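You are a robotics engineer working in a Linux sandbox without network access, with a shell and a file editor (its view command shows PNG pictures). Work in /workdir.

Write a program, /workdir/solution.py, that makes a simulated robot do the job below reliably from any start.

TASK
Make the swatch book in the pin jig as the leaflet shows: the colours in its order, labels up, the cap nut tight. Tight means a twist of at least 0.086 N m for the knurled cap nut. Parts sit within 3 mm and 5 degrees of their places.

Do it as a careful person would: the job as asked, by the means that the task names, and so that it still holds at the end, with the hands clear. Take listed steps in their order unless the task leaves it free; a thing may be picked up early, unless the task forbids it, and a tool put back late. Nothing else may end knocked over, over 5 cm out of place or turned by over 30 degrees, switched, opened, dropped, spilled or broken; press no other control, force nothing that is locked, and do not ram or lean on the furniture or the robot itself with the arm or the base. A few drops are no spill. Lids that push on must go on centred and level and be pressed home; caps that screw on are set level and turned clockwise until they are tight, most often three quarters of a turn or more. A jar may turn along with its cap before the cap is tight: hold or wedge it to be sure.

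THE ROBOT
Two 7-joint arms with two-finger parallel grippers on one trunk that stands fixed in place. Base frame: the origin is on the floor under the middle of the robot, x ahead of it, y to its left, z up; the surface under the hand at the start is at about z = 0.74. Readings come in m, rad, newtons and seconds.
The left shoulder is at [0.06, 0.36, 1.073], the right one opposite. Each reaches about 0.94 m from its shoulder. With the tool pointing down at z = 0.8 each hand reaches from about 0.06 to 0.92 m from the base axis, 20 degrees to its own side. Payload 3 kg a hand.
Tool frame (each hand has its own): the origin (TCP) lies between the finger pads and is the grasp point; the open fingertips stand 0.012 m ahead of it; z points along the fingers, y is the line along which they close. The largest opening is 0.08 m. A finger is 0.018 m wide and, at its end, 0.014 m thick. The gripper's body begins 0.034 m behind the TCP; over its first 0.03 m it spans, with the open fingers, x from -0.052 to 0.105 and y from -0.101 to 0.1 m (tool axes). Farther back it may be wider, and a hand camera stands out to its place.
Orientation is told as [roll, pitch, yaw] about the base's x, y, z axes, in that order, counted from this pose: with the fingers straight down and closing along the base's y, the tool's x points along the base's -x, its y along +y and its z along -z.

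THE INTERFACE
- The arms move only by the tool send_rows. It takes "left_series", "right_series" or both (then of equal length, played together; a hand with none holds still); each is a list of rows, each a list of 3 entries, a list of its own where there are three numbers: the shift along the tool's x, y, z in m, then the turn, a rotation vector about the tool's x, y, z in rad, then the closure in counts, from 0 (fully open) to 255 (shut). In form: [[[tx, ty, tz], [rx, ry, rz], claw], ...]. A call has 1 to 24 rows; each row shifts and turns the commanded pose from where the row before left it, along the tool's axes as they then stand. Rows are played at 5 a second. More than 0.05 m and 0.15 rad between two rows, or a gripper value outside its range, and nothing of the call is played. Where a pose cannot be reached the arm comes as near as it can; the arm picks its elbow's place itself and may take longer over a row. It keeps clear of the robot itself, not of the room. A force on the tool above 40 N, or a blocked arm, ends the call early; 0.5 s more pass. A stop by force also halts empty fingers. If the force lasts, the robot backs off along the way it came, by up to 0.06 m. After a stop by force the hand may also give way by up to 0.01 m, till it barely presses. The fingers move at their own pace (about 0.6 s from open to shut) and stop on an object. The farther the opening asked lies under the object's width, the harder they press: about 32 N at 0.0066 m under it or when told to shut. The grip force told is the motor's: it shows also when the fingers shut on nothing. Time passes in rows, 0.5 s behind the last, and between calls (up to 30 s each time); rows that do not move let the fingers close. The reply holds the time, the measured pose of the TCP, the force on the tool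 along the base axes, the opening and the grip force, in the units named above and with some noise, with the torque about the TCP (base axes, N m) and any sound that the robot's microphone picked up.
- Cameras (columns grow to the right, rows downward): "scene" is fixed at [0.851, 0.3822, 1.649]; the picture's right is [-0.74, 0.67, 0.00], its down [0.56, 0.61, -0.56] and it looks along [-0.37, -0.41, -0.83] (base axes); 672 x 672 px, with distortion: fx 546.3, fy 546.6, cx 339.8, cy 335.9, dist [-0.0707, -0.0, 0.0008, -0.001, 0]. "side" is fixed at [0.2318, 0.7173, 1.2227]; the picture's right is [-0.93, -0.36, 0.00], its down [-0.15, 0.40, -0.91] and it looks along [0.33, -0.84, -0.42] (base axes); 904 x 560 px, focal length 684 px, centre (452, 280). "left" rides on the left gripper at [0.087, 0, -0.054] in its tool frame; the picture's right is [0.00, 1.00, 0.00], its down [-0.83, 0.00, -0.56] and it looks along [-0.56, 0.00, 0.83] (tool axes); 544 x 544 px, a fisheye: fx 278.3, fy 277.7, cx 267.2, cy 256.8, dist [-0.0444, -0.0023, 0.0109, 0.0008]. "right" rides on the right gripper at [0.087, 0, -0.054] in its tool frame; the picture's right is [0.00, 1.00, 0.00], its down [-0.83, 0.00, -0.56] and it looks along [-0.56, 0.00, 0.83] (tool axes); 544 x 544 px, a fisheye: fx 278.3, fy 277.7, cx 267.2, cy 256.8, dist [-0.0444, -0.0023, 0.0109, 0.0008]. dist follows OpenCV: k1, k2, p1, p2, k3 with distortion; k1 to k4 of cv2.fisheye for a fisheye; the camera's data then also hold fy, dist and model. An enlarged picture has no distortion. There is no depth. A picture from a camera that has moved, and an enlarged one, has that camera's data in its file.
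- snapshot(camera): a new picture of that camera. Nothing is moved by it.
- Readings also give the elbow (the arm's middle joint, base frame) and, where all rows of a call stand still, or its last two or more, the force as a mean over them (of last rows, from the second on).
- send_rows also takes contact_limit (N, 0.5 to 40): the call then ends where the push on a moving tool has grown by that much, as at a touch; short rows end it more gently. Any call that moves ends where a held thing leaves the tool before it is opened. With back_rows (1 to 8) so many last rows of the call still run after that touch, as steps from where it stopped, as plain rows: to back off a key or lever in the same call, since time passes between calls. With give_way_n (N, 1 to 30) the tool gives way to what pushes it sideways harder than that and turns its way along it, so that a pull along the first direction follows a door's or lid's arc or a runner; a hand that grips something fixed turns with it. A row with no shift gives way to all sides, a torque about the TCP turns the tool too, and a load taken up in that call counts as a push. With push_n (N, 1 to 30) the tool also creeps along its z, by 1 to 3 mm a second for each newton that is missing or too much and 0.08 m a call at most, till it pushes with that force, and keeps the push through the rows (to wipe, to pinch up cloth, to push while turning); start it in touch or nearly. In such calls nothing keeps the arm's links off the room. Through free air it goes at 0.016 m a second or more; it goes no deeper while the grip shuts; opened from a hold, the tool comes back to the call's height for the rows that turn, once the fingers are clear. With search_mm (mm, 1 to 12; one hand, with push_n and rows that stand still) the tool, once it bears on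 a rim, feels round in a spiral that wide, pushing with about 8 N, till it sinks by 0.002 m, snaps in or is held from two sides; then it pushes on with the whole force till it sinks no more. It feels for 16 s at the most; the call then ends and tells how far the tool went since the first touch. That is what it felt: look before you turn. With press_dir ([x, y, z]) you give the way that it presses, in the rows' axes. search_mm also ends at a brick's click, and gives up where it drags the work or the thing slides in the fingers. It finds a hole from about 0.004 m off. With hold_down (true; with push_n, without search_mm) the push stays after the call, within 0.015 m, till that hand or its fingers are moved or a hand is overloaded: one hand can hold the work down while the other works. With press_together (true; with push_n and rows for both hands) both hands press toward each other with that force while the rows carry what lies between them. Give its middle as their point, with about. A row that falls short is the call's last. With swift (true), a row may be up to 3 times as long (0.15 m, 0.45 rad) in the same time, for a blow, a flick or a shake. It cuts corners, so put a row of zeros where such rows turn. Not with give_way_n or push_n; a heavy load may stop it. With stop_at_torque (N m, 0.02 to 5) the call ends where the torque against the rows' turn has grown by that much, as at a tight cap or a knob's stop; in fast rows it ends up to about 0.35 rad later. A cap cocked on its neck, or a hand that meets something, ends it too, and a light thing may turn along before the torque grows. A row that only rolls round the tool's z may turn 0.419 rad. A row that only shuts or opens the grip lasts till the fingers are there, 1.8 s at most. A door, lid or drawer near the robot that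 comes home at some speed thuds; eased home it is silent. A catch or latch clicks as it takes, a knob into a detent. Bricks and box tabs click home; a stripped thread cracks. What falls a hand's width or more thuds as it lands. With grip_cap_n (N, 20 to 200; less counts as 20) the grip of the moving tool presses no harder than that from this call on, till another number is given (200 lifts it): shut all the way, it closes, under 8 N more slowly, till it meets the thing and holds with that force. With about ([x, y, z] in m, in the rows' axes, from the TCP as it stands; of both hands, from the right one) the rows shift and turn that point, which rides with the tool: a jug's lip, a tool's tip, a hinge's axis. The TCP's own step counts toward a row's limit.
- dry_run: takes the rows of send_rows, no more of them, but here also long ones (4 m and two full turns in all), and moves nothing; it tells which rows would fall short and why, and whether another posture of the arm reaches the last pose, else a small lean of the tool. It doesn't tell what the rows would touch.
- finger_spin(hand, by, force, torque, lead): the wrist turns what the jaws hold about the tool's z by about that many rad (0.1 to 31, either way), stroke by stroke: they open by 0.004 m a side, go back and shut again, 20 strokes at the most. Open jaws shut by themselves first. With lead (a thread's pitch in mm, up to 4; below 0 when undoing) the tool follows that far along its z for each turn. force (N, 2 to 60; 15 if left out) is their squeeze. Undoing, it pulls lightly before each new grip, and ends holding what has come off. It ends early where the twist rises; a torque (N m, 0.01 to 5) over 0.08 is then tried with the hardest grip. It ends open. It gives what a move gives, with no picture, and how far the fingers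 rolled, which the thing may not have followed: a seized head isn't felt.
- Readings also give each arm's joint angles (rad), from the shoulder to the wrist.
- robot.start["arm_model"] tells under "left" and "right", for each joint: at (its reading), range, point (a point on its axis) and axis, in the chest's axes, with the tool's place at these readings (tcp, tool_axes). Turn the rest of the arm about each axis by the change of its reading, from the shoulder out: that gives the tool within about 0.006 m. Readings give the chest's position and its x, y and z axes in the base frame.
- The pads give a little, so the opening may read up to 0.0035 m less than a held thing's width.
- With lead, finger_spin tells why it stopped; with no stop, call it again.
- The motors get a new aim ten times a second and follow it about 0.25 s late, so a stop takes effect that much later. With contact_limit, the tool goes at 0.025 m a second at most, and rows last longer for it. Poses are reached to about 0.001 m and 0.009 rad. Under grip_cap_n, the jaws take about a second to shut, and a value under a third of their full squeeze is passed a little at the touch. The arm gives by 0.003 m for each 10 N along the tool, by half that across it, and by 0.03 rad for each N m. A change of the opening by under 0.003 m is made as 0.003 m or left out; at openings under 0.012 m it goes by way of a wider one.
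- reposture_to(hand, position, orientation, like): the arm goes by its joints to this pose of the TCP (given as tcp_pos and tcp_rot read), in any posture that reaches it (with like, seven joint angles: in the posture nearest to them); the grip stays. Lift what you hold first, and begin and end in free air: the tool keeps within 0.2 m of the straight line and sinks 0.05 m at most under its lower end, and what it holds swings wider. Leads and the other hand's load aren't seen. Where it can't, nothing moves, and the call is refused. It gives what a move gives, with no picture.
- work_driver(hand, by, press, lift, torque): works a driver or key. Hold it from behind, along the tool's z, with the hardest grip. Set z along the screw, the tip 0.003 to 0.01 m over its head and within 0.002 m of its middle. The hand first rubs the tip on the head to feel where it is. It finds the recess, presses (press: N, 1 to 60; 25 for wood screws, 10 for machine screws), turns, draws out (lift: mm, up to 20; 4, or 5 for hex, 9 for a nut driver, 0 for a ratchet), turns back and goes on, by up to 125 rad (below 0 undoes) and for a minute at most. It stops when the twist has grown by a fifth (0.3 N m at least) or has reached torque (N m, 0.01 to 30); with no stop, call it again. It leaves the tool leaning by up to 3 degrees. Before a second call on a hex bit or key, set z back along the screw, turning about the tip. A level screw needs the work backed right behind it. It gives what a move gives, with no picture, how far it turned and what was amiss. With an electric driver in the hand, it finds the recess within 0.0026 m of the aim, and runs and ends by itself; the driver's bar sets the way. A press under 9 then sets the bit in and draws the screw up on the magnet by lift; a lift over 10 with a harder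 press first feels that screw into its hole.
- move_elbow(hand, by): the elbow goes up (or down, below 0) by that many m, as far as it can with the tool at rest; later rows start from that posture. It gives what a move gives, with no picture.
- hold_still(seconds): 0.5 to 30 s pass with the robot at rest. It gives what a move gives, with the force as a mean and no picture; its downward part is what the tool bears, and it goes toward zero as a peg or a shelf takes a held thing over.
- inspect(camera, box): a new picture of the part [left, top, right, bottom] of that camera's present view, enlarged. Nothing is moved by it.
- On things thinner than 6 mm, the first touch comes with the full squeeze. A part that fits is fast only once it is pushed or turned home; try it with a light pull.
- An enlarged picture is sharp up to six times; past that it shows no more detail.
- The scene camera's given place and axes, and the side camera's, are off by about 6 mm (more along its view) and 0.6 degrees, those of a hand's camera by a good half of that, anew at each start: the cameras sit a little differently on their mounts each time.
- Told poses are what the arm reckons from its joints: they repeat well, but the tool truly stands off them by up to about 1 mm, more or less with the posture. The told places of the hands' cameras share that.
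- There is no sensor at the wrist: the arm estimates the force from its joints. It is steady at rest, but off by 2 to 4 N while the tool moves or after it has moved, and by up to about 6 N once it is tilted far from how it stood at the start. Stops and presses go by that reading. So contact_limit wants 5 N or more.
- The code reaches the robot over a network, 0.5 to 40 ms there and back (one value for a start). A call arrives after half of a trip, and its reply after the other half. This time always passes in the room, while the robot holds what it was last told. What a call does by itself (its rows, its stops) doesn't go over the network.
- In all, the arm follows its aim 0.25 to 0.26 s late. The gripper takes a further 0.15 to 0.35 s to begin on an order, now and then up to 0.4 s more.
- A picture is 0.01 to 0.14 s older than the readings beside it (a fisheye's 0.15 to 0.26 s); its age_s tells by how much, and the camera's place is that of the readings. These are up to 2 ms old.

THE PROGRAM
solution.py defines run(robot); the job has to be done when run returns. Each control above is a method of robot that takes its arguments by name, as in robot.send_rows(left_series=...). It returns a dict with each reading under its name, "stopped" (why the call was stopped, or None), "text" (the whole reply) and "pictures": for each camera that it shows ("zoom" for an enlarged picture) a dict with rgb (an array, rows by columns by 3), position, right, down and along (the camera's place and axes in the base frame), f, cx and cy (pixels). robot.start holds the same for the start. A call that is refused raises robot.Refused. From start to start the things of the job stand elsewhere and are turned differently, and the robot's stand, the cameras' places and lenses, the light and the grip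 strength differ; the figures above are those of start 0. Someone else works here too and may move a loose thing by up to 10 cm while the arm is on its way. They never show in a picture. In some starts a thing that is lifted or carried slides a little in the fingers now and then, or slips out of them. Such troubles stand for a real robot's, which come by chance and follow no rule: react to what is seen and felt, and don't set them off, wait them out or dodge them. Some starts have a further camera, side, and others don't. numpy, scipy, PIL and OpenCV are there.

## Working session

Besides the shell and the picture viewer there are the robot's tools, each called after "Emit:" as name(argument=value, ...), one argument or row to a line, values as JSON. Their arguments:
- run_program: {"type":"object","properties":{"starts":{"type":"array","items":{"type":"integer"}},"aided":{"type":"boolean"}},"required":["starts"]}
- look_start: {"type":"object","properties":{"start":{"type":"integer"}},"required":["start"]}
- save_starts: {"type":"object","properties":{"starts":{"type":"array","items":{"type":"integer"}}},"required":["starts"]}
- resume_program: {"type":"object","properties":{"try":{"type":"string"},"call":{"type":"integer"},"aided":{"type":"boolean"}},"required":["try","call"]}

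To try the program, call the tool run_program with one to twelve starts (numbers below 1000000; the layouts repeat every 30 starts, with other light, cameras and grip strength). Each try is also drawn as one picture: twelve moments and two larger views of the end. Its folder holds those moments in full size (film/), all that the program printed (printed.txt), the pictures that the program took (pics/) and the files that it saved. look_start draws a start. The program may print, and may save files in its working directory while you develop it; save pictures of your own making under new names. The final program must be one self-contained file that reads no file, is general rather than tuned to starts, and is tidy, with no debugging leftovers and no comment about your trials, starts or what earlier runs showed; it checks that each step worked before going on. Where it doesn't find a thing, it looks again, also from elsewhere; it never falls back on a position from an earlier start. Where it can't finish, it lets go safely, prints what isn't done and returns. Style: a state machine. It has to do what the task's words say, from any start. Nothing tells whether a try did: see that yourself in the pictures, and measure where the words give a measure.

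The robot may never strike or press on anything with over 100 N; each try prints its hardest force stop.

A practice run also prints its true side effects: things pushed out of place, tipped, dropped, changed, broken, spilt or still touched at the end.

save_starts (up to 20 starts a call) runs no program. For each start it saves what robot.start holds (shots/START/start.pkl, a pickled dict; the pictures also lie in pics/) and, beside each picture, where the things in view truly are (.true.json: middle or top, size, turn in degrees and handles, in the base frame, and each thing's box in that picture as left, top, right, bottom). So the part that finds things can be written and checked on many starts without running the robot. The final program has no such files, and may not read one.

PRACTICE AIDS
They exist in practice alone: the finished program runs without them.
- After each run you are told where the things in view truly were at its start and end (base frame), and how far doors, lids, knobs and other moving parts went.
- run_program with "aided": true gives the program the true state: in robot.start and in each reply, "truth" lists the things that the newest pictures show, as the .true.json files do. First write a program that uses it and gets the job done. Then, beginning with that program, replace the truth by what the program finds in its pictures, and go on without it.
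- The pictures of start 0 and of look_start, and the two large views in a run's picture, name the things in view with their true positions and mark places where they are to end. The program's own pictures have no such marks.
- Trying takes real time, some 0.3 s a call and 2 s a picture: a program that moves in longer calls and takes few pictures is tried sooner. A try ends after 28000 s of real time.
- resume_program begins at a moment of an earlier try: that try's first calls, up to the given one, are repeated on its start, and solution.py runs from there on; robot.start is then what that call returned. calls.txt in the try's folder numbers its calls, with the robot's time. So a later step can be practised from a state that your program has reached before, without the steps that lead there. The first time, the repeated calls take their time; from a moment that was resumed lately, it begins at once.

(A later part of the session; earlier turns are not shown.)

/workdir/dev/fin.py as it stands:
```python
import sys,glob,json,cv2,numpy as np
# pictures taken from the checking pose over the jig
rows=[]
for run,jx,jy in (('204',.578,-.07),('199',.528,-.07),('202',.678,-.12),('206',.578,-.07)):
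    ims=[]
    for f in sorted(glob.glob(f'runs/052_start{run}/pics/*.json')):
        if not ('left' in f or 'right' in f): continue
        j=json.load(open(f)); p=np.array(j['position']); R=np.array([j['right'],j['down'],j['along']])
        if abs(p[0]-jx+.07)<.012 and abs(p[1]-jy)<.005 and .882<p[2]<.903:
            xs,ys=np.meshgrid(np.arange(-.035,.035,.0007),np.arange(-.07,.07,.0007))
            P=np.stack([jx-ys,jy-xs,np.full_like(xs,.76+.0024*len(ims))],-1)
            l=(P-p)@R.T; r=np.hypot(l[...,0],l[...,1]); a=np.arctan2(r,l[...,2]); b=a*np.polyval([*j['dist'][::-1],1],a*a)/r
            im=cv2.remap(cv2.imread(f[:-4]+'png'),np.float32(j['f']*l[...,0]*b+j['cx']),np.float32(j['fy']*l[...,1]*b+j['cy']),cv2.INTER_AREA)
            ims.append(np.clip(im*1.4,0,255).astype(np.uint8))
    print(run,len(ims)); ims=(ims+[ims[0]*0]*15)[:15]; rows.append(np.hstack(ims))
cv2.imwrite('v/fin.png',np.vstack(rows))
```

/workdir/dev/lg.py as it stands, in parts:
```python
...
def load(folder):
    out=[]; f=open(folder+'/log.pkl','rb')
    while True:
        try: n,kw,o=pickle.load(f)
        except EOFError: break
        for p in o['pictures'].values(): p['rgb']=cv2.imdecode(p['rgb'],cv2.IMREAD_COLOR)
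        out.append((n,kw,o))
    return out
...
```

View /workdir/v/fin.png

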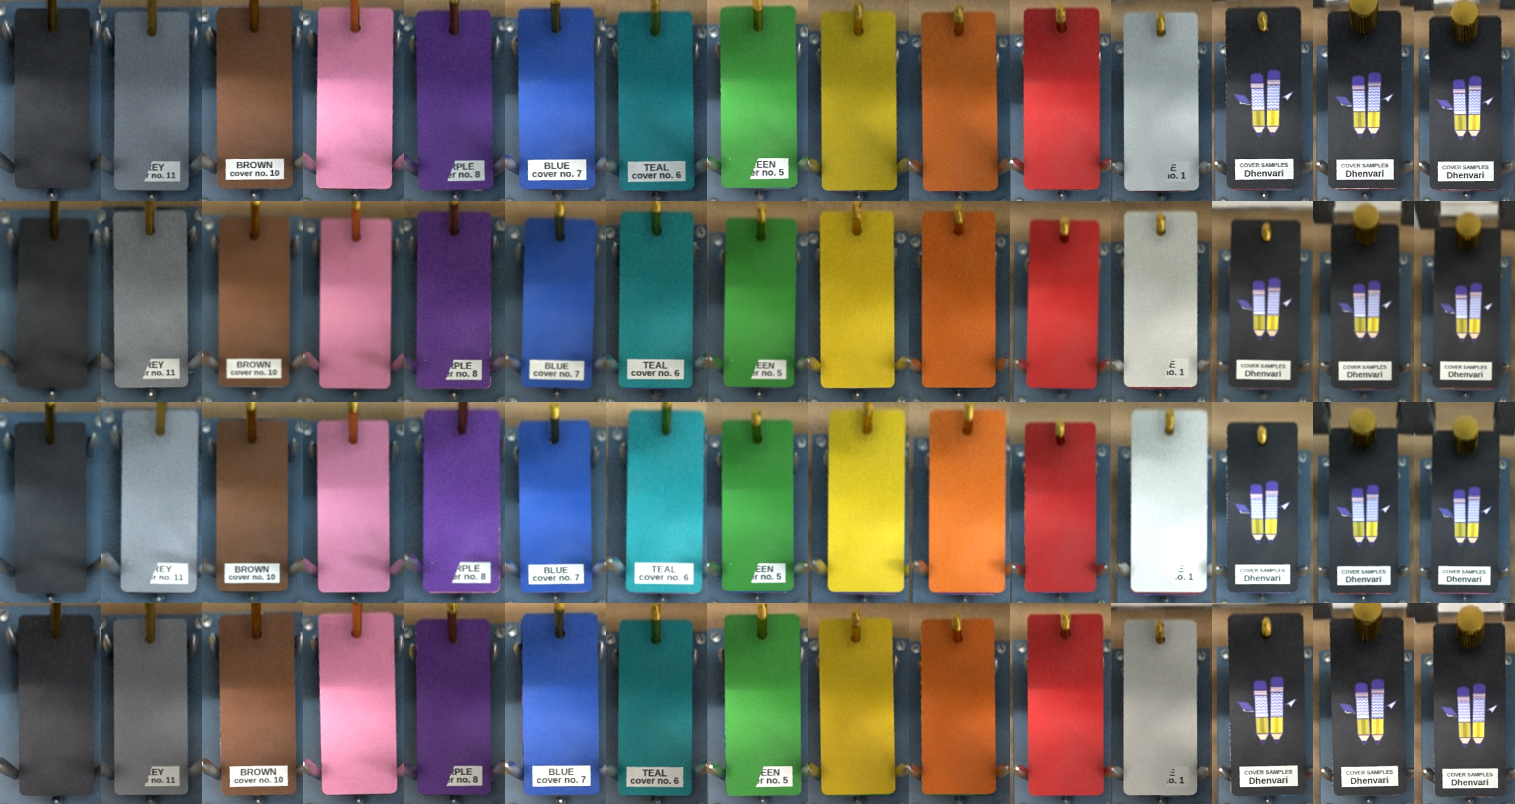

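Emit:
run_program(
  starts=[210,212,214,215,216,219,197,213,218,208,200,239],
)

```text
start 210: the program ran to its end; ended at 692 s after 361 calls; force stops 0; side effects: none; picture: runs/053_start210/film.png
truly, at the start (base frame, m): back cover middle [0.51, -0.211, 0.775], turned 39.0 degrees; sample board middle [0.514, 0.159, 0.755], turned -87.0 degrees; sample board middle [0.54, -0.417, 0.755], turned -87.0 degrees; sample board middle [0.696, -0.409, 0.755], turned -89.0 degrees; sample board middle [0.67, 0.167, 0.755], turned -86.0 degrees; sample board middle [0.532, -0.253, 0.755], turned -88.0 degrees; sample board middle [0.518, 0.077, 0.755], turned -88.0 degrees; sample board middle [0.692, -0.328, 0.755], turned -86.0 degrees; sample board middle [0.674, 0.085, 0.755], turned -88.0 degrees; sample board middle [0.51, 0.241, 0.755], turned -87.0 degrees; sample board middle [0.536, -0.335, 0.755], turned -87.0 degrees; sample board middle [0.665, 0.249, 0.755], turned -88.0 degrees; title cover middle [0.688, -0.246, 0.755], turned -87.0 degrees; knurled cap nut middle [0.44, -0.324, 0.746], turned 71.0 degrees; drying rack middle [0.614, -0.331, 0.747], turned -87.0 degrees; stitcher driver middle [0.484, -0.686, 1.034], slid to -0.0 (shut 0.0, open 0.028)
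truly, at the end (base frame, m): back cover middle [0.628, -0.07, 0.777], turned -90.0 degrees; sample board middle [0.629, -0.07, 0.762], turned -90.0 degrees; sample board middle [0.629, -0.071, 0.764], turned -90.0 degrees; sample board middle [0.628, -0.07, 0.767], turned -90.0 degrees; sample board middle [0.628, -0.07, 0.769], turned -89.0 degrees; sample board middle [0.628, -0.071, 0.772], turned -90.0 degrees; sample board middle [0.628, -0.071, 0.774], turned -90.0 degrees; sample board middle [0.628, -0.07, 0.776], turned -90.0 degrees; sample board middle [0.628, -0.07, 0.779], turned -90.0 degrees; sample board middle [0.628, -0.071, 0.781], turned -90.0 degrees; sample board middle [0.628, -0.07, 0.784], turned -90.0 degrees; sample board middle [0.629, -0.071, 0.786], turned -90.0 degrees; title cover middle [0.629, -0.07, 0.789], turned -90.0 degrees; knurled cap nut middle [0.677, -0.07, 0.796], turned 151.0 degrees; punched section middle [0.495, 0.38, 0.829], turned -90.0 degrees; back board middle [0.557, 0.38, 0.829], turned -90.0 degrees
truly, parts that move: stitcher driver slides from 0 (shut) to 28 (open) mm: -0 at the start, -0 to -0 on the way, -0 at the end
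The swatch book is done.

start 212: the program ran to its end; ended at 689 s after 374 calls; force stops 0; side effects: none; picture: runs/053_start212/film.png
truly, at the start (base frame, m): back cover middle [0.591, 0.116, 0.776], turned 41.0 degrees; sample board middle [0.495, 0.098, 0.755], turned -87.0 degrees; sample board middle [0.5, -0.435, 0.755], turned -86.0 degrees; sample board middle [0.656, -0.428, 0.755], turned -88.0 degrees; sample board middle [0.651, 0.106, 0.755], turned -86.0 degrees; sample board middle [0.492, -0.271, 0.755], turned -87.0 degrees; sample board middle [0.499, 0.016, 0.755], turned -88.0 degrees; sample board middle [0.652, -0.346, 0.755], turned -86.0 degrees; sample board middle [0.655, 0.024, 0.755], turned -88.0 degrees; sample board middle [0.49, 0.182, 0.755], turned -87.0 degrees; sample board middle [0.496, -0.353, 0.755], turned -87.0 degrees; sample board middle [0.647, 0.187, 0.755], turned -88.0 degrees; title cover middle [0.648, -0.264, 0.755], turned -87.0 degrees; knurled cap nut middle [0.771, -0.507, 0.746], turned 103.0 degrees; stitcher flywheel middle [0.59, -0.638, 1.195], turned to -0.0 degrees (shut 0.0, open 360.0); punched section middle [0.495, 0.33, 0.829], turned -90.0 degrees
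truly, at the end (base frame, m): back cover middle [0.628, -0.12, 0.777], turned -90.0 degrees; sample board middle [0.628, -0.12, 0.762], turned -90.0 degrees; sample board middle [0.628, -0.12, 0.764], turned -91.0 degrees; sample board middle [0.628, -0.12, 0.767], turned -90.0 degrees; sample board middle [0.628, -0.12, 0.769], turned -90.0 degrees; sample board middle [0.628, -0.12, 0.772], turned -90.0 degrees; sample board middle [0.628, -0.121, 0.774], turned -90.0 degrees; sample board middle [0.629, -0.12, 0.776], turned -90.0 degrees; sample board middle [0.628, -0.12, 0.779], turned -90.0 degrees; sample board middle [0.628, -0.121, 0.781], turned -91.0 degrees; sample board middle [0.629, -0.12, 0.784], turned -90.0 degrees; sample board middle [0.629, -0.12, 0.786], turned -90.0 degrees; title cover middle [0.629, -0.12, 0.789], turned -90.0 degrees; knurled cap nut middle [0.677, -0.121, 0.796], turned -85.0 degrees; punched section middle [0.495, 0.33, 0.829], turned -90.0 degrees; back board middle [0.557, 0.33, 0.829], turned -90.0 degrees
truly, parts that move: stitcher flywheel turns from 0 (shut) to 360 (open) degrees: -0 at the start, -0 to -0 on the way, -0 at the end
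The swatch book is done.

start 214: the program ran to its end; ended at 685 s after 364 calls; force stops 0; side effects: none; picture: runs/053_start214/film.png
truly, at the start (base frame, m): back cover middle [0.526, 0.002, 0.775], turned -156.0 degrees; sample board middle [0.538, 0.144, 0.755], turned -91.0 degrees; sample board middle [0.511, -0.359, 0.755], turned -83.0 degrees; sample board middle [0.666, -0.343, 0.755], turned -85.0 degrees; sample board middle [0.694, 0.141, 0.755], turned -90.0 degrees; sample board middle [0.495, -0.196, 0.755], turned -84.0 degrees; sample board middle [0.536, 0.062, 0.755], turned -92.0 degrees; sample board middle [0.658, -0.262, 0.755], turned -83.0 degrees; sample board middle [0.692, 0.059, 0.755], turned -92.0 degrees; sample board middle [0.54, 0.226, 0.755], turned -91.0 degrees; sample board middle [0.503, -0.277, 0.755], turned -84.0 degrees; sample board middle [0.696, 0.223, 0.755], turned -92.0 degrees; title cover middle [0.65, -0.18, 0.755], turned -84.0 degrees; knurled cap nut middle [0.79, -0.252, 0.746], turned -39.0 degrees; back board middle [0.557, 0.38, 0.829], turned -90.0 degrees; punched section middle [0.619, 0.38, 0.829], turned -90.0 degrees
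truly, at the end (base frame, m): back cover middle [0.628, -0.07, 0.777], turned -90.0 degrees; sample board middle [0.628, -0.07, 0.762], turned -90.0 degrees; sample board middle [0.629, -0.071, 0.764], turned -90.0 degrees; sample board middle [0.629, -0.071, 0.767], turned -90.0 degrees; sample board middle [0.629, -0.071, 0.769], turned -90.0 degrees; sample board middle [0.629, -0.071, 0.772], turned -90.0 degrees; sample board middle [0.629, -0.071, 0.774], turned -90.0 degrees; sample board middle [0.629, -0.071, 0.776], turned -90.0 degrees; sample board middle [0.629, -0.071, 0.779], turned -90.0 degrees; sample board middle [0.629, -0.071, 0.781], turned -90.0 degrees; sample board middle [0.629, -0.07, 0.784], turned -90.0 degrees; sample board middle [0.629, -0.071, 0.786], turned -90.0 degrees; title cover middle [0.629, -0.07, 0.789], turned -90.0 degrees; knurled cap nut middle [0.677, -0.07, 0.796], turned -32.0 degrees; punched section middle [0.495, 0.38, 0.829], turned -90.0 degrees; back board middle [0.557, 0.38, 0.829], turned -90.0 degrees
The swatch book is done.

start 215: the program ran to its end; ended at 754 s after 401 calls; force stops 0; side effects: none; picture: runs/053_start215/film.png
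truly, at the start (base frame, m): back cover middle [0.492, 0.202, 0.776], turned -90.0 degrees; sample board middle [0.471, 0.137, 0.755], turned -81.0 degrees; sample board middle [0.468, -0.366, 0.755], turned -90.0 degrees; sample board middle [0.624, -0.369, 0.755], turned -92.0 degrees; sample board middle [0.625, 0.161, 0.755], turned -80.0 degrees; sample board middle [0.47, -0.202, 0.755], turned -91.0 degrees; sample board middle [0.483, 0.056, 0.755], turned -82.0 degrees; sample board middle [0.625, -0.287, 0.755], turned -90.0 degrees; sample board middle [0.637, 0.08, 0.755], turned -82.0 degrees; sample board middle [0.459, 0.218, 0.755], turned -81.0 degrees; sample board middle [0.469, -0.284, 0.755], turned -90.0 degrees; sample board middle [0.613, 0.242, 0.755], turned -82.0 degrees; title cover middle [0.626, -0.205, 0.755], turned -91.0 degrees; knurled cap nut middle [0.411, -0.432, 0.746], turned 86.0 degrees; back board middle [0.507, 0.38, 0.829], turned -90.0 degrees; punched section middle [0.569, 0.38, 0.829], turned -90.0 degrees
truly, at the end (base frame, m): back cover middle [0.579, -0.07, 0.777], turned -91.0 degrees; sample board middle [0.578, -0.07, 0.762], turned -90.0 degrees; sample board middle [0.578, -0.07, 0.764], turned -90.0 degrees; sample board middle [0.579, -0.07, 0.767], turned -91.0 degrees; sample board middle [0.579, -0.07, 0.769], turned -91.0 degrees; sample board middle [0.578, -0.07, 0.772], turned -90.0 degrees; sample board middle [0.578, -0.071, 0.774], turned -90.0 degrees; sample board middle [0.578, -0.07, 0.776], turned -90.0 degrees; sample board middle [0.579, -0.07, 0.779], turned -90.0 degrees; sample board middle [0.579, -0.07, 0.781], turned -90.0 degrees; sample board middle [0.579, -0.07, 0.784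], turned -90.0 degrees; sample board middle [0.578, -0.07, 0.786], turned -90.0 degrees; title cover middle [0.578, -0.07, 0.789], turned -90.0 degrees; knurled cap nut middle [0.627, -0.07, 0.795], turned 134.0 degrees; punched section middle [0.445, 0.38, 0.829], turned -90.0 degrees; back board middle [0.507, 0.38, 0.829], turned -90.0 degrees
cap nut: it slipped out of the fingers
The swatch book is done.

start 216: the program ran to its end; ended at 741 s after 383 calls; force stops 0; side effects: none; picture: runs/053_start216/film.png
truly, at the start (base frame, m): back cover middle [0.534, -0.241, 0.776], turned 9.0 degrees; sample board middle [0.473, 0.179, 0.755], turned -95.0 degrees; sample board middle [0.515, -0.403, 0.755], turned -94.0 degrees; sample board middle [0.671, -0.416, 0.755], turned -96.0 degrees; sample board middle [0.628, 0.164, 0.755], turned -94.0 degrees; sample board middle [0.529, -0.24, 0.755], turned -95.0 degrees; sample board middle [0.465, 0.097, 0.755], turned -96.0 degrees; sample board middle [0.678, -0.335, 0.755], turned -94.0 degrees; sample board middle [0.62, 0.083, 0.755], turned -96.0 degrees; sample board middle [0.48, 0.26, 0.755], turned -95.0 degrees; sample board middle [0.522, -0.322, 0.755], turned -94.0 degrees; sample board middle [0.636, 0.246, 0.755], turned -96.0 degrees; title cover middle [0.685, -0.253, 0.755], turned -95.0 degrees; knurled cap nut middle [0.393, -0.241, 0.746], turned -164.0 degrees; stitcher flywheel middle [0.54, -0.588, 1.195], turned to -0.0 degrees (shut 0.0, open 360.0); drying rack middle [0.6, -0.328, 0.747], turned -95.0 degrees
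truly, at the end (base frame, m): back cover middle [0.578, -0.07, 0.777], turned -90.0 degrees; sample board middle [0.578, -0.071, 0.762], turned -90.0 degrees; sample board middle [0.578, -0.07, 0.764], turned -90.0 degrees; sample board middle [0.578, -0.071, 0.766], turned -90.0 degrees; sample board middle [0.578, -0.07, 0.769], turned -90.0 degrees; sample board middle [0.578, -0.071, 0.771], turned -90.0 degrees; sample board middle [0.578, -0.07, 0.774], turned -90.0 degrees; sample board middle [0.578, -0.07, 0.776], turned -90.0 degrees; sample board middle [0.578, -0.071, 0.779], turned -90.0 degrees; sample board middle [0.578, -0.071, 0.781], turned -90.0 degrees; sample board middle [0.578, -0.07, 0.784], turned -90.0 degrees; sample board middle [0.578, -0.07, 0.786], turned -90.0 degrees; title cover middle [0.578, -0.07, 0.789], turned -90.0 degrees; knurled cap nut middle [0.627, -0.071, 0.796], turned -140.0 degrees; punched section middle [0.445, 0.38, 0.829], turned -90.0 degrees; back board middle [0.507, 0.38, 0.829], turned -90.0 degrees
truly, parts that move: stitcher flywheel turns from 0 (shut) to 360 (open) degrees: -0 at the start, -0 to -0 on the way, -0 at the end; stitcher driver slides from 0 (shut) to 28 (open) mm: -0 at the start, -0 to -0 on the way, -0 at the end
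The swatch book is done.

start 219: the program ran to its end; ended at 791 s after 435 calls; force stops 0; side effects: none; picture: runs/053_start219/film.png
truly, at the start (base frame, m): back cover middle [0.391, 0.125, 0.776], turned 103.0 degrees; sample board middle [0.416, 0.11, 0.755], turned -92.0 degrees; sample board middle [0.418, -0.432, 0.755], turned -82.0 degrees; sample board middle [0.573, -0.412, 0.755], turned -84.0 degrees; sample board middle [0.572, 0.104, 0.755], turned -91.0 degrees; sample board middle [0.397, -0.269, 0.755], turned -83.0 degrees; sample board middle [0.413, 0.028, 0.755], turned -93.0 degrees; sample board middle [0.562, -0.331, 0.755], turned -82.0 degrees; sample board middle [0.569, 0.022, 0.755], turned -93.0 degrees; sample board middle [0.42, 0.192, 0.755], turned -92.0 degrees; sample board middle [0.408, -0.351, 0.755], turned -82.0 degrees; sample board middle [0.575, 0.186, 0.755], turned -93.0 degrees; title cover middle [0.552, -0.249, 0.755], turned -83.0 degrees; knurled cap nut middle [0.705, -0.243, 0.746], turned -125.0 degrees; drying rack middle [0.485, -0.341, 0.747], turned -83.0 degrees; punched section middle [0.519, 0.33, 0.829], turned -90.0 degrees
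truly, at the end (base frame, m): back cover middle [0.528, -0.12, 0.777], turned -91.0 degrees; sample board middle [0.528, -0.12, 0.762], turned -90.0 degrees; sample board middle [0.528, -0.12, 0.764], turned -90.0 degrees; sample board middle [0.528, -0.12, 0.767], turned -90.0 degrees; sample board middle [0.528, -0.12, 0.769], turned -90.0 degrees; sample board middle [0.528, -0.12, 0.772], turned -90.0 degrees; sample board middle [0.528, -0.12, 0.774], turned -90.0 degrees; sample board middle [0.528, -0.12, 0.776], turned -90.0 degrees; sample board middle [0.528, -0.12, 0.779], turned -90.0 degrees; sample board middle [0.528, -0.12, 0.781], turned -90.0 degrees; sample board middle [0.528, -0.12, 0.784], turned -90.0 degrees; sample board middle [0.528, -0.12, 0.786], turned -90.0 degrees; title cover middle [0.528, -0.12, 0.789], turned -90.0 degrees; knurled cap nut middle [0.576, -0.121, 0.796], turned -139.0 degrees; back board middle [0.457, 0.33, 0.829], turned -90.0 degrees; punched section middle [0.395, 0.33, 0.829], turned -90.0 degrees
truly, parts that move: stitcher flywheel turns from 0 (shut) to 360 (open) degrees: -0 at the start, -0 to -0 on the way, -0 at the end
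blue: it slipped out of the fingers
white: it caught on the post or a pin
The swatch book is done.

start 197: the program ran to its end; ended at 744 s after 413 calls; force stops 0; side effects: none; picture: runs/053_start197/film.png
truly, at the start (base frame, m): back cover middle [0.535, 0.166, 0.776], turned -30.0 degrees; sample board middle [0.396, 0.156, 0.755], turned -95.0 degrees; sample board middle [0.39, -0.368, 0.755], turned -95.0 degrees; sample board middle [0.545, -0.384, 0.755], turned -97.0 degrees; sample board middle [0.551, 0.143, 0.755], turned -94.0 degrees; sample board middle [0.407, -0.205, 0.755], turned -96.0 degrees; sample board middle [0.389, 0.074, 0.755], turned -95.0 degrees; sample board middle [0.554, -0.302, 0.755], turned -95.0 degrees; sample board middle [0.545, 0.062, 0.755], turned -96.0 degrees; sample board middle [0.403, 0.238, 0.755], turned -94.0 degrees; sample board middle [0.399, -0.286, 0.755], turned -95.0 degrees; sample board middle [0.558, 0.225, 0.755], turned -96.0 degrees; title cover middle [0.562, -0.221, 0.755], turned -96.0 degrees; knurled cap nut middle [0.414, -0.486, 0.746], turned -37.0 degrees; drying rack middle [0.476, -0.294, 0.747], turned -96.0 degrees; drying rack middle [0.474, 0.15, 0.747], turned -95.0 degrees
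truly, at the end (base frame, m): back cover middle [0.529, -0.07, 0.777], turned -90.0 degrees; sample board middle [0.529, -0.07, 0.762], turned -90.0 degrees; sample board middle [0.528, -0.07, 0.764], turned -90.0 degrees; sample board middle [0.528, -0.071, 0.767], turned -90.0 degrees; sample board middle [0.528, -0.071, 0.769], turned -90.0 degrees; sample board middle [0.528, -0.07, 0.772], turned -90.0 degrees; sample board middle [0.528, -0.07, 0.774], turned -90.0 degrees; sample board middle [0.529, -0.07, 0.776], turned -90.0 degrees; sample board middle [0.528, -0.07, 0.779], turned -90.0 degrees; sample board middle [0.529, -0.07, 0.781], turned -90.0 degrees; sample board middle [0.528, -0.07, 0.784], turned -90.0 degrees; sample board middle [0.528, -0.07, 0.786], turned -90.0 degrees; title cover middle [0.528, -0.07, 0.789], turned -90.0 degrees; knurled cap nut middle [0.577, -0.071, 0.796], turned 131.0 degrees; back board middle [0.457, 0.38, 0.829], turned -90.0 degrees; punched section middle [0.395, 0.38, 0.829], turned -90.0 degrees
truly, parts that move: stitcher flywheel turns from 0 (shut) to 360 (open) degrees: -0 at the start, -0 to -0 on the way, -0 at the end
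The swatch book is done.

start 213: the program ran to its end; ended at 726 s after 391 calls; force stops 0; side effects: none; picture: runs/053_start213/film.png
truly, at the start (base frame, m): back cover middle [0.356, -0.296, 0.776], turned 41.0 degrees; sample board middle [0.387, 0.102, 0.755], turned -89.0 degrees; sample board middle [0.375, -0.448, 0.755], turned -88.0 degrees; sample board middle [0.531, -0.445, 0.755], turned -90.0 degrees; sample board middle [0.543, 0.105, 0.755], turned -88.0 degrees; sample board middle [0.373, -0.284, 0.755], turned -89.0 degrees; sample board middle [0.388, 0.02, 0.755], turned -90.0 degrees; sample board middle [0.53, -0.363, 0.755], turned -88.0 degrees; sample board middle [0.544, 0.023, 0.755], turned -90.0 degrees; sample board middle [0.385, 0.184, 0.755], turned -88.0 degrees; sample board middle [0.374, -0.366, 0.755], turned -89.0 degrees; sample board middle [0.541, 0.187, 0.755], turned -90.0 degrees; title cover middle [0.529, -0.281, 0.755], turned -89.0 degrees; knurled cap nut middle [0.274, -0.137, 0.746], turned 59.0 degrees; stitcher flywheel middle [0.44, -0.638, 1.195], turned to -0.0 degrees (shut 0.0, open 360.0); drying rack middle [0.465, 0.104, 0.747], turned -89.0 degrees
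truly, at the end (base frame, m): back cover middle [0.478, -0.12, 0.777], turned -90.0 degrees; sample board middle [0.478, -0.12, 0.762], turned -90.0 degrees; sample board middle [0.479, -0.12, 0.764], turned -90.0 degrees; sample board middle [0.479, -0.12, 0.767], turned -90.0 degrees; sample board middle [0.479, -0.12, 0.769], turned -90.0 degrees; sample board middle [0.478, -0.12, 0.772], turned -90.0 degrees; sample board middle [0.478, -0.12, 0.774], turned -90.0 degrees; sample board middle [0.479, -0.12, 0.776], turned -90.0 degrees; sample board middle [0.479, -0.121, 0.779], turned -90.0 degrees; sample board middle [0.479, -0.12, 0.781], turned -90.0 degrees; sample board middle [0.478, -0.121, 0.784], turned -90.0 degrees; sample board middle [0.479, -0.12, 0.786], turned -90.0 degrees; title cover middle [0.478, -0.12, 0.789], turned -90.0 degrees; knurled cap nut middle [0.527, -0.121, 0.796], turned 137.0 degrees; back board middle [0.407, 0.33, 0.829], turned -90.0 degrees; punched section middle [0.345, 0.33, 0.829], turned -90.0 degrees
truly, parts that move: stitcher flywheel turns from 0 (shut) to 360 (open) degrees: -0 at the start, -0 to -0 on the way, -0 at the end
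The swatch book is done.

start 218: the program ran to its end; ended at 690 s after 373 calls; force stops 0; side effects: none; picture: runs/053_start218/film.png
truly, at the start (base frame, m): back cover middle [0.514, 0.214, 0.776], turned -94.0 degrees; sample board middle [0.449, 0.169, 0.755], turned -87.0 degrees; sample board middle [0.451, -0.356, 0.755], turned -93.0 degrees; sample board middle [0.607, -0.367, 0.755], turned -95.0 degrees; sample board middle [0.605, 0.177, 0.755], turned -86.0 degrees; sample board middle [0.463, -0.192, 0.755], turned -94.0 degrees; sample board middle [0.453, 0.087, 0.755], turned -88.0 degrees; sample board middle [0.613, -0.286, 0.755], turned -93.0 degrees; sample board middle [0.609, 0.095, 0.755], turned -88.0 degrees; sample board middle [0.445, 0.251, 0.755], turned -87.0 degrees; sample board middle [0.457, -0.274, 0.755], turned -94.0 degrees; sample board middle [0.6, 0.259, 0.755], turned -88.0 degrees; title cover middle [0.619, -0.204, 0.755], turned -94.0 degrees; knurled cap nut middle [0.458, -0.449, 0.746], turned 109.0 degrees; back board middle [0.507, 0.38, 0.829], turned -90.0 degrees; drying rack middle [0.527, 0.173, 0.747], turned -87.0 degrees
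truly, at the end (base frame, m): back cover middle [0.579, -0.071, 0.777], turned -90.0 degrees; sample board middle [0.579, -0.071, 0.762], turned -90.0 degrees; sample board middle [0.578, -0.07, 0.764], turned -90.0 degrees; sample board middle [0.579, -0.07, 0.767], turned -90.0 degrees; sample board middle [0.579, -0.07, 0.769], turned -90.0 degrees; sample board middle [0.579, -0.07, 0.772], turned -90.0 degrees; sample board middle [0.579, -0.071, 0.774], turned -90.0 degrees; sample board middle [0.579, -0.071, 0.776], turned -90.0 degrees; sample board middle [0.579, -0.071, 0.779], turned -90.0 degrees; sample board middle [0.579, -0.071, 0.781], turned -90.0 degrees; sample board middle [0.579, -0.071, 0.784], turned -90.0 degrees; sample board middle [0.579, -0.07, 0.786], turned -90.0 degrees; title cover middle [0.579, -0.07, 0.789], turned -90.0 degrees; knurled cap nut middle [0.627, -0.071, 0.796], turned -81.0 degrees; punched section middle [0.445, 0.38, 0.829], turned -90.0 degrees; back board middle [0.507, 0.38, 0.829], turned -90.0 degrees
The swatch book is done.

start 208: the program ran to its end; ended at 769 s after 424 calls; force stops 0; side effects: none; picture: runs/053_start208/film.png
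truly, at the start (base frame, m): back cover middle [0.445, 0.007, 0.776], turned 157.0 degrees; sample board middle [0.463, 0.069, 0.755], turned -89.0 degrees; sample board middle [0.448, -0.503, 0.755], turned -88.0 degrees; sample board middle [0.604, -0.501, 0.755], turned -90.0 degrees; sample board middle [0.619, 0.072, 0.755], turned -88.0 degrees; sample board middle [0.445, -0.339, 0.755], turned -89.0 degrees; sample board middle [0.465, -0.013, 0.755], turned -89.0 degrees; sample board middle [0.603, -0.419, 0.755], turned -88.0 degrees; sample board middle [0.621, -0.01, 0.755], turned -90.0 degrees; sample board middle [0.461, 0.151, 0.755], turned -88.0 degrees; sample board middle [0.447, -0.421, 0.755], turned -89.0 degrees; sample board middle [0.617, 0.154, 0.755], turned -90.0 degrees; title cover middle [0.601, -0.337, 0.755], turned -89.0 degrees; knurled cap nut middle [0.515, -0.57, 0.746], turned -84.0 degrees; punched section middle [0.569, 0.28, 0.829], turned -90.0 degrees; back board middle [0.507, 0.28, 0.829], turned -90.0 degrees
truly, at the end (base frame, m): back cover middle [0.578, -0.17, 0.777], turned -90.0 degrees; sample board middle [0.578, -0.17, 0.762], turned -90.0 degrees; sample board middle [0.578, -0.17, 0.764], turned -90.0 degrees; sample board middle [0.578, -0.17, 0.767], turned -90.0 degrees; sample board middle [0.577, -0.17, 0.769], turned -90.0 degrees; sample board middle [0.578, -0.17, 0.772], turned -90.0 degrees; sample board middle [0.577, -0.17, 0.774], turned -90.0 degrees; sample board middle [0.577, -0.17, 0.776], turned -90.0 degrees; sample board middle [0.578, -0.17, 0.779], turned -90.0 degrees; sample board middle [0.578, -0.17, 0.781], turned -90.0 degrees; sample board middle [0.578, -0.17, 0.784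], turned -90.0 degrees; sample board middle [0.578, -0.17, 0.786], turned -90.0 degrees; title cover middle [0.578, -0.17, 0.789], turned -90.0 degrees; knurled cap nut middle [0.626, -0.17, 0.796], turned 97.0 degrees; punched section middle [0.445, 0.28, 0.829], turned -90.0 degrees; back board middle [0.507, 0.28, 0.829], turned -90.0 degrees
truly, parts that move: stitcher flywheel turns from 0 (shut) to 360 (open) degrees: -0 at the start, -0 to -0 on the way, -0 at the end
blue: it slipped out of the fingers
teal: it slipped out of the fingers
The swatch book is done.

start 200: the program ran to its end; ended at 684 s after 367 calls; force stops 0; side effects: none; picture: runs/053_start200/film.png
truly, at the start (base frame, m): back cover middle [0.732, -0.225, 0.776], turned 27.0 degrees; sample board middle [0.548, 0.151, 0.755], turned -85.0 degrees; sample board middle [0.547, -0.347, 0.755], turned -91.0 degrees; sample board middle [0.702, -0.353, 0.755], turned -93.0 degrees; sample board middle [0.704, 0.163, 0.755], turned -84.0 degrees; sample board middle [0.553, -0.183, 0.755], turned -92.0 degrees; sample board middle [0.555, 0.069, 0.755], turned -86.0 degrees; sample board middle [0.706, -0.271, 0.755], turned -91.0 degrees; sample board middle [0.711, 0.082, 0.755], turned -86.0 degrees; sample board middle [0.542, 0.232, 0.755], turned -85.0 degrees; sample board middle [0.55, -0.265, 0.755], turned -92.0 degrees; sample board middle [0.697, 0.245, 0.755], turned -86.0 degrees; title cover middle [0.709, -0.189, 0.755], turned -92.0 degrees; knurled cap nut middle [0.801, -0.447, 0.746], turned 65.0 degrees; drying rack middle [0.626, 0.157, 0.747], turned -85.0 degrees; drying rack middle [0.628, -0.268, 0.747], turned -92.0 degrees
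truly, at the end (base frame, m): back cover middle [0.678, -0.07, 0.777], turned -90.0 degrees; sample board middle [0.678, -0.07, 0.762], turned -90.0 degrees; sample board middle [0.678, -0.071, 0.764], turned -91.0 degrees; sample board middle [0.678, -0.071, 0.767], turned -91.0 degrees; sample board middle [0.678, -0.07, 0.769], turned -90.0 degrees; sample board middle [0.677, -0.07, 0.772], turned -90.0 degrees; sample board middle [0.678, -0.071, 0.774], turned -90.0 degrees; sample board middle [0.678, -0.07, 0.776], turned -90.0 degrees; sample board middle [0.678, -0.071, 0.779], turned -90.0 degrees; sample board middle [0.678, -0.071, 0.781], turned -90.0 degrees; sample board middle [0.678, -0.07, 0.784], turned -90.0 degrees; sample board middle [0.678, -0.07, 0.786], turned -90.0 degrees; title cover middle [0.678, -0.07, 0.789], turned -90.0 degrees; knurled cap nut middle [0.727, -0.071, 0.796], turned -117.0 degrees; punched section middle [0.545, 0.38, 0.829], turned -90.0 degrees; back board middle [0.607, 0.38, 0.829], turned -90.0 degrees
truly, parts that move: stitcher driver slides from 0 (shut) to 28 (open) mm: -0 at the start, -0 to -0 on the way, -0 at the end
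The swatch book is done.

start 239: the program ran to its end; ended at 686 s after 363 calls; force stops 0; side effects: none; picture: runs/053_start239/film.png
truly, at the start (base frame, m): back cover middle [0.596, -0.319, 0.776], turned -33.0 degrees; sample board middle [0.577, 0.066, 0.755], turned -89.0 degrees; sample board middle [0.577, -0.399, 0.755], turned -92.0 degrees; sample board middle [0.732, -0.407, 0.755], turned -94.0 degrees; sample board middle [0.733, 0.07, 0.755], turned -88.0 degrees; sample board middle [0.586, -0.234, 0.755], turned -91.0 degrees; sample board middle [0.579, -0.016, 0.755], turned -89.0 degrees; sample board middle [0.737, -0.325, 0.755], turned -92.0 degrees; sample board middle [0.735, -0.012, 0.755], turned -90.0 degrees; sample board middle [0.575, 0.148, 0.755], turned -88.0 degrees; sample board middle [0.581, -0.317, 0.755], turned -92.0 degrees; sample board middle [0.731, 0.152, 0.755], turned -90.0 degrees; title cover middle [0.741, -0.243, 0.755], turned -93.0 degrees; knurled cap nut middle [0.602, -0.5, 0.746], turned -119.0 degrees; stitcher flywheel middle [0.64, -0.638, 1.195], turned to -0.0 degrees (shut 0.0, open 360.0); stitcher driver middle [0.534, -0.736, 1.034], slid to -0.0 (shut 0.0, open 0.028)
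truly, at the end (base frame, m): back cover middle [0.679, -0.12, 0.777], turned -91.0 degrees; sample board middle [0.679, -0.12, 0.762], turned -90.0 degrees; sample board middle [0.679, -0.12, 0.764], turned -90.0 degrees; sample board middle [0.679, -0.121, 0.767], turned -90.0 degrees; sample board middle [0.679, -0.12, 0.769], turned -90.0 degrees; sample board middle [0.679, -0.12, 0.772], turned -90.0 degrees; sample board middle [0.679, -0.12, 0.774], turned -90.0 degrees; sample board middle [0.679, -0.12, 0.776], turned -90.0 degrees; sample board middle [0.679, -0.121, 0.779], turned -90.0 degrees; sample board middle [0.679, -0.12, 0.781], turned -90.0 degrees; sample board middle [0.679, -0.12, 0.784], turned -90.0 degrees; sample board middle [0.679, -0.12, 0.786], turned -91.0 degrees; title cover middle [0.679, -0.12, 0.789], turned -90.0 degrees; knurled cap nut middle [0.727, -0.12, 0.796], turned 55.0 degrees; punched section middle [0.545, 0.33, 0.829], turned -90.0 degrees; back board middle [0.607, 0.33, 0.829], turned -90.0 degrees
truly, parts that move: stitcher flywheel turns from 0 (shut) to 360 (open) degrees: -0 at the start, -0 to -0 on the way, -0 at the end; stitcher driver slides from 0 (shut) to 28 (open) mm: -0 at the start, -0 to -0 on the way, -0 at the end
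The swatch book is done.
```

```bash
cd /workdir && for d in runs/053_start*; do echo "$d $(grep -c finger_spin $d/calls.txt) : $(grep -B1 finger_spin $d/calls.txt | awk '/send_rows|snapshot|inspect/{t=$2} /finger_spin/{printf "%.0fs ", $2-t}')"; done; python - <<'E'
import glob,json,numpy as np
for r in ('051_start1018','053_start208'):
    print(r)
    for f in sorted(glob.glob(f'runs/{r}/pics/*_right.json'))[-11:]:
        j=json.load(open(f)); a=j['along']; print(' ',f[-14:],np.round(j['position'],3),round(np.degrees(np.arctan2(a[1],a[0]))))
E
sed -i "s/for run,jx,jy in .*/for run,jx,jy in (('208',.578,-.17),('219',.528,-.12),('215',.578,-.07)):/; s/052_start/053_start/; s/ims=(ims+\[ims\[0\]\*0\]\*15)\[:15\]/ims=ims[:14]+ims[-1:]/; s/.0024\*len(ims)/.0024*min(len(ims),12)/" dev/fin.py && python dev/fin.py
```

```text
runs/053_start197 6 : 51s 51s 27s 11s 12s 12s 
runs/053_start200 4 : 52s 52s 27s 13s 
runs/053_start208 4 : 50s 50s 26s 12s 
runs/053_start210 4 : 52s 61s 36s 12s 
runs/053_start212 4 : 52s 51s 27s 12s 
runs/053_start213 4 : 60s 60s 27s 13s 
runs/053_start214 4 : 62s 53s 28s 13s 
runs/053_start215 6 : 53s 53s 39s 11s 12s 13s 
runs/053_start216 4 : 51s 69s 54s 16s 
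runs/053_start218 4 : 52s 51s 27s 15s 
runs/053_start219 4 : 52s 52s 27s 15s 
runs/053_start239 6 : 51s 52s 27s 10s 12s 12s 
051_start1018
  392_right.json [ 0.51 -0.17  0.87] 0
  396_right.json [ 0.512 -0.17   0.853] -1
  402_right.json [ 0.51  -0.171  0.896] 0
  404_right.json [ 0.442 -0.44   1.021] 0
  407_right.json [ 0.516 -0.647  0.891] 89
  415_right.json [ 0.551 -0.172  0.892] 1
  423_right.json [ 0.511 -0.17   0.896] 0
  436_right.json [ 0.51  -0.17   0.897] -1
  449_right.json [ 0.51  -0.171  0.897] 0
  462_right.json [ 0.51  -0.17   0.896] 0
  468_right.json [ 0.511 -0.171  0.896] 0
053_start208
  395_right.json [ 0.51  -0.17   0.871] 0
  398_right.json [ 0.511 -0.169  0.853] 0
  402_right.json [ 0.51  -0.168  0.897] 0
  404_right.json [ 0.442 -0.438  1.022] 0
  408_right.json [ 0.517 -0.471  0.861] -90
  416_right.json [ 0.53  -0.168  0.862] 0
  423_right.json [ 0.511 -0.169  0.897] 0
  437_right.json [ 0.51  -0.168  0.896] 0
  447_right.json [ 0.51  -0.168  0.897] 0
  458_right.json [ 0.51  -0.169  0.896] 0
  470_right.json [ 0.51  -0.168  0.897] 0
208 18
219 18
215 21
```

View /workdir/v/fin.png

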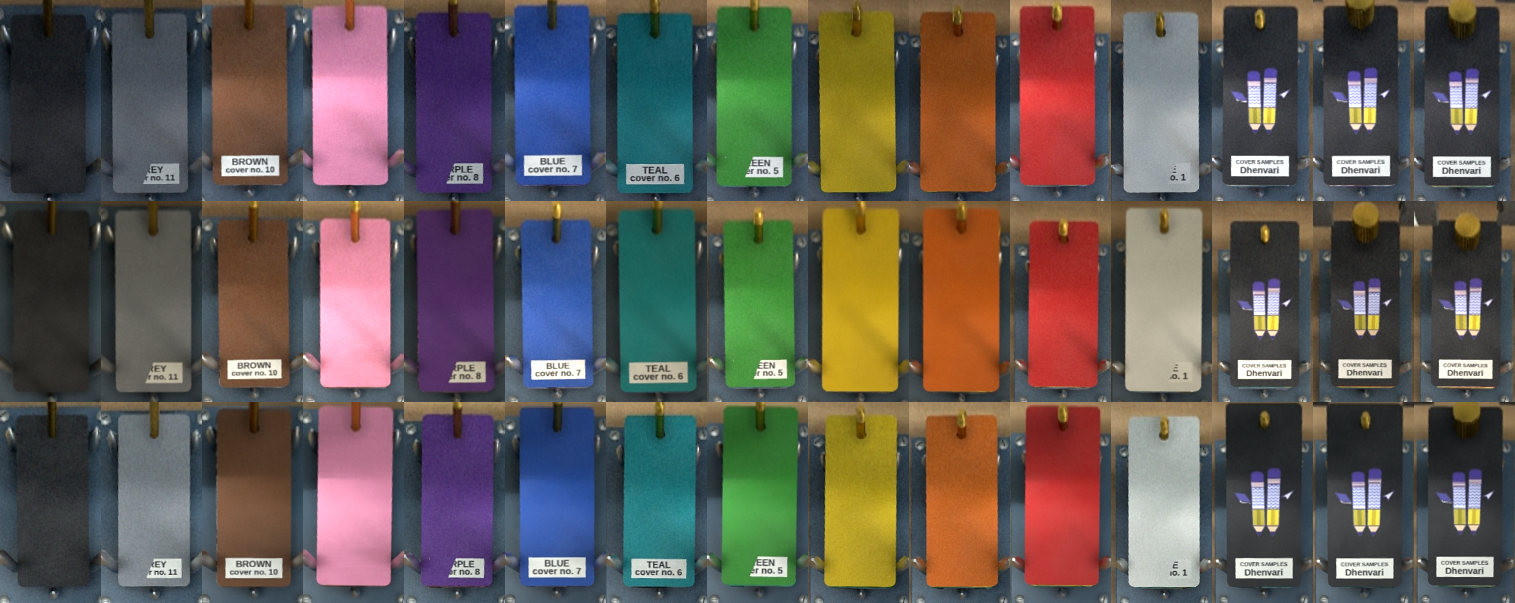

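```bash
cd /workdir && python - <<'E'
import glob,json,numpy as np,cv2
fs=sorted(glob.glob('runs/053_start219/pics/*.json'))
L=[f for f in fs if 'left' in f]
last=fs.index(L[-1]); sel=fs[last-11:last+1]
ims=[]
for f in sel:
    j=json.load(open(f)); print(f[-15:],np.round(j['position'],3))
    im=cv2.imread(f[:-4]+'png')
    if 'zoom' not in f: im=im[40:420,80:460]
    im=cv2.resize(im,(380,380)); im=np.clip(im*1.3,0,255).astype(np.uint8); cv2.putText(im,f[-14:-5],(5,20),0,.6,(0,255,0),2); ims.append(im)
cv2.imwrite('v/w219.png',np.vstack([np.hstack(ims[i:i+4]) for i in (0,4,8)]))
E
```

```text
s/343_left.json [0.501 0.059 1.021]
s/346_left.json [0.57  0.098 0.895]
s/347_zoom.json [0.57  0.098 0.895]
s/356_left.json [0.506 0.156 0.885]
s/357_zoom.json [0.506 0.156 0.885]
s/364_left.json [ 0.46 -0.12  0.87]
s/369_left.json [ 0.46  -0.12   0.851]
s/375_left.json [0.5   0.024 0.884]
s/376_zoom.json [0.5   0.024 0.884]
s/383_left.json [ 0.441 -0.12   0.87 ]
s/390_left.json [ 0.441 -0.121  0.852]
s/396_left.json [ 0.46  -0.12   0.896]
```

View /workdir/v/w219.png

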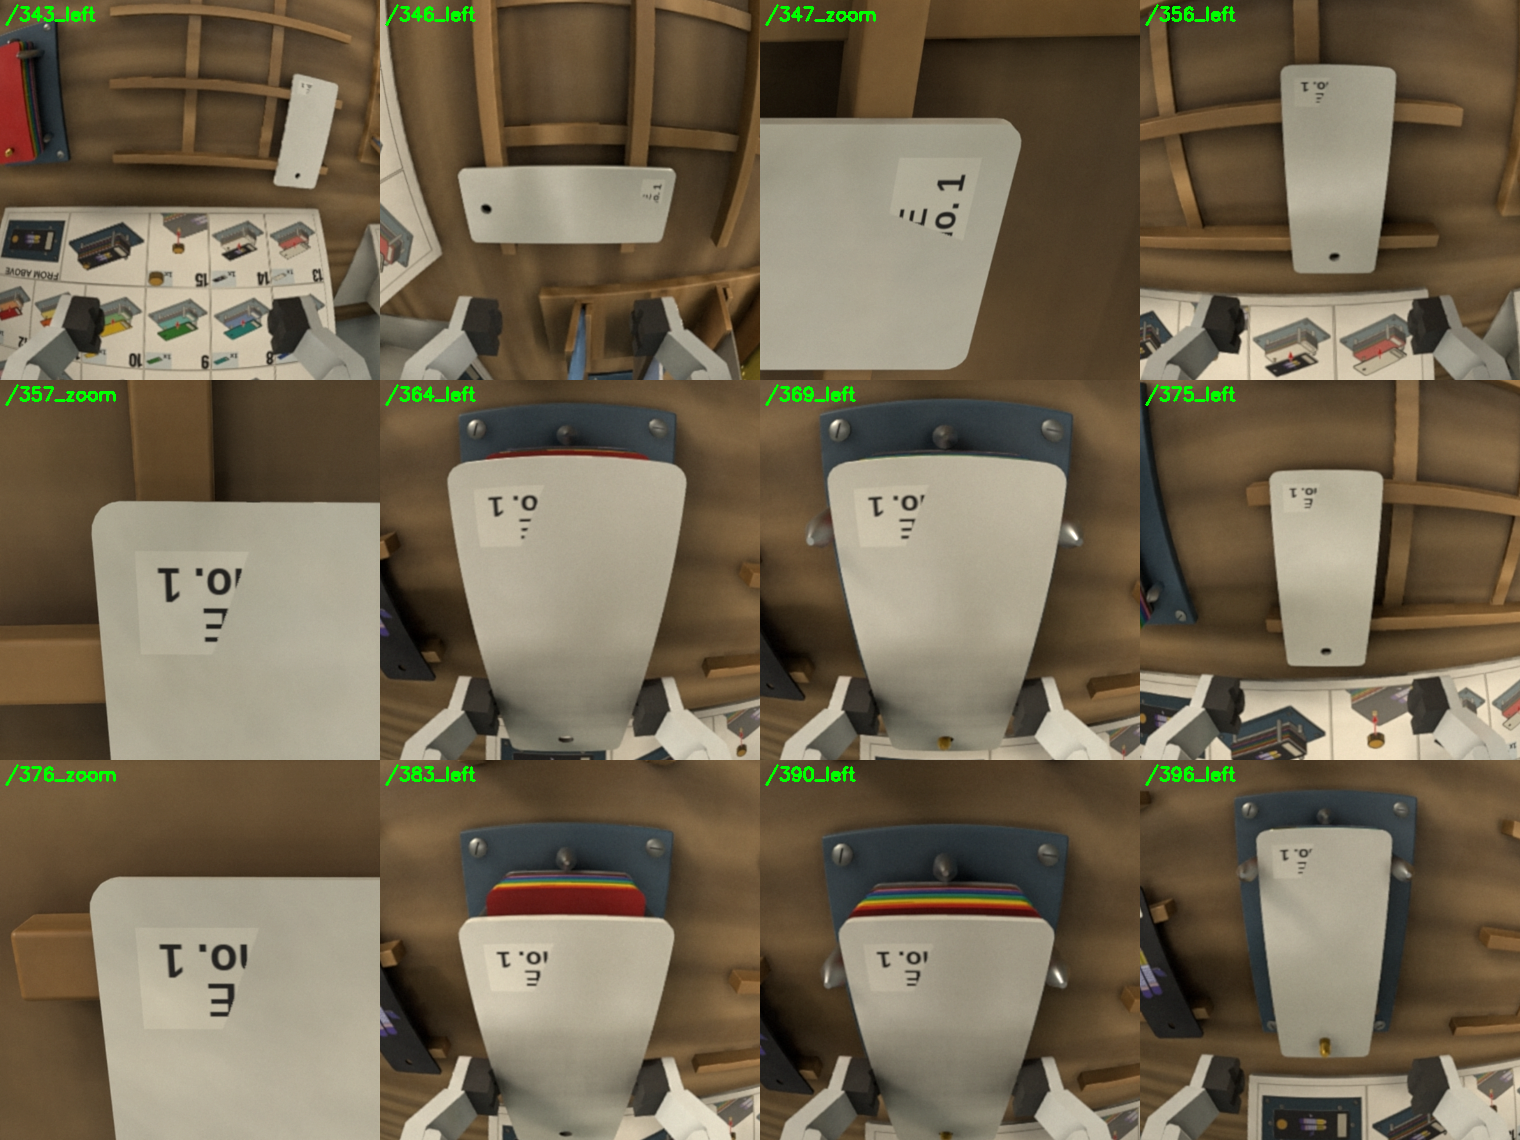

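```bash
cd /workdir && cmp solution.py runs/053_start219/solution.py && cmp solution.py runs/052_start191/solution.py && echo same && grep -c "DEV\|_note\|pickle" solution.py; grep -v "book is done" runs/05[23]_start*/printed.txt; grep -l "book is done" runs/05[23]_start*/printed.txt | wc -l
```

```text
same
0
runs/052_start199/printed.txt:teal: it caught on the post or a pin
runs/052_start202/printed.txt:blue: it caught on the post or a pin
runs/052_start203/printed.txt:cap nut: the fingers did not get at it
runs/052_start204/printed.txt:purple: it slipped out of the fingers
runs/052_start206/printed.txt:white: it caught on the post or a pin
runs/053_start208/printed.txt:blue: it slipped out of the fingers
runs/053_start208/printed.txt:teal: it slipped out of the fingers
runs/053_start215/printed.txt:cap nut: it slipped out of the fingers
runs/053_start219/printed.txt:blue: it slipped out of the fingers
runs/053_start219/printed.txt:white: it caught on the post or a pin
24
```

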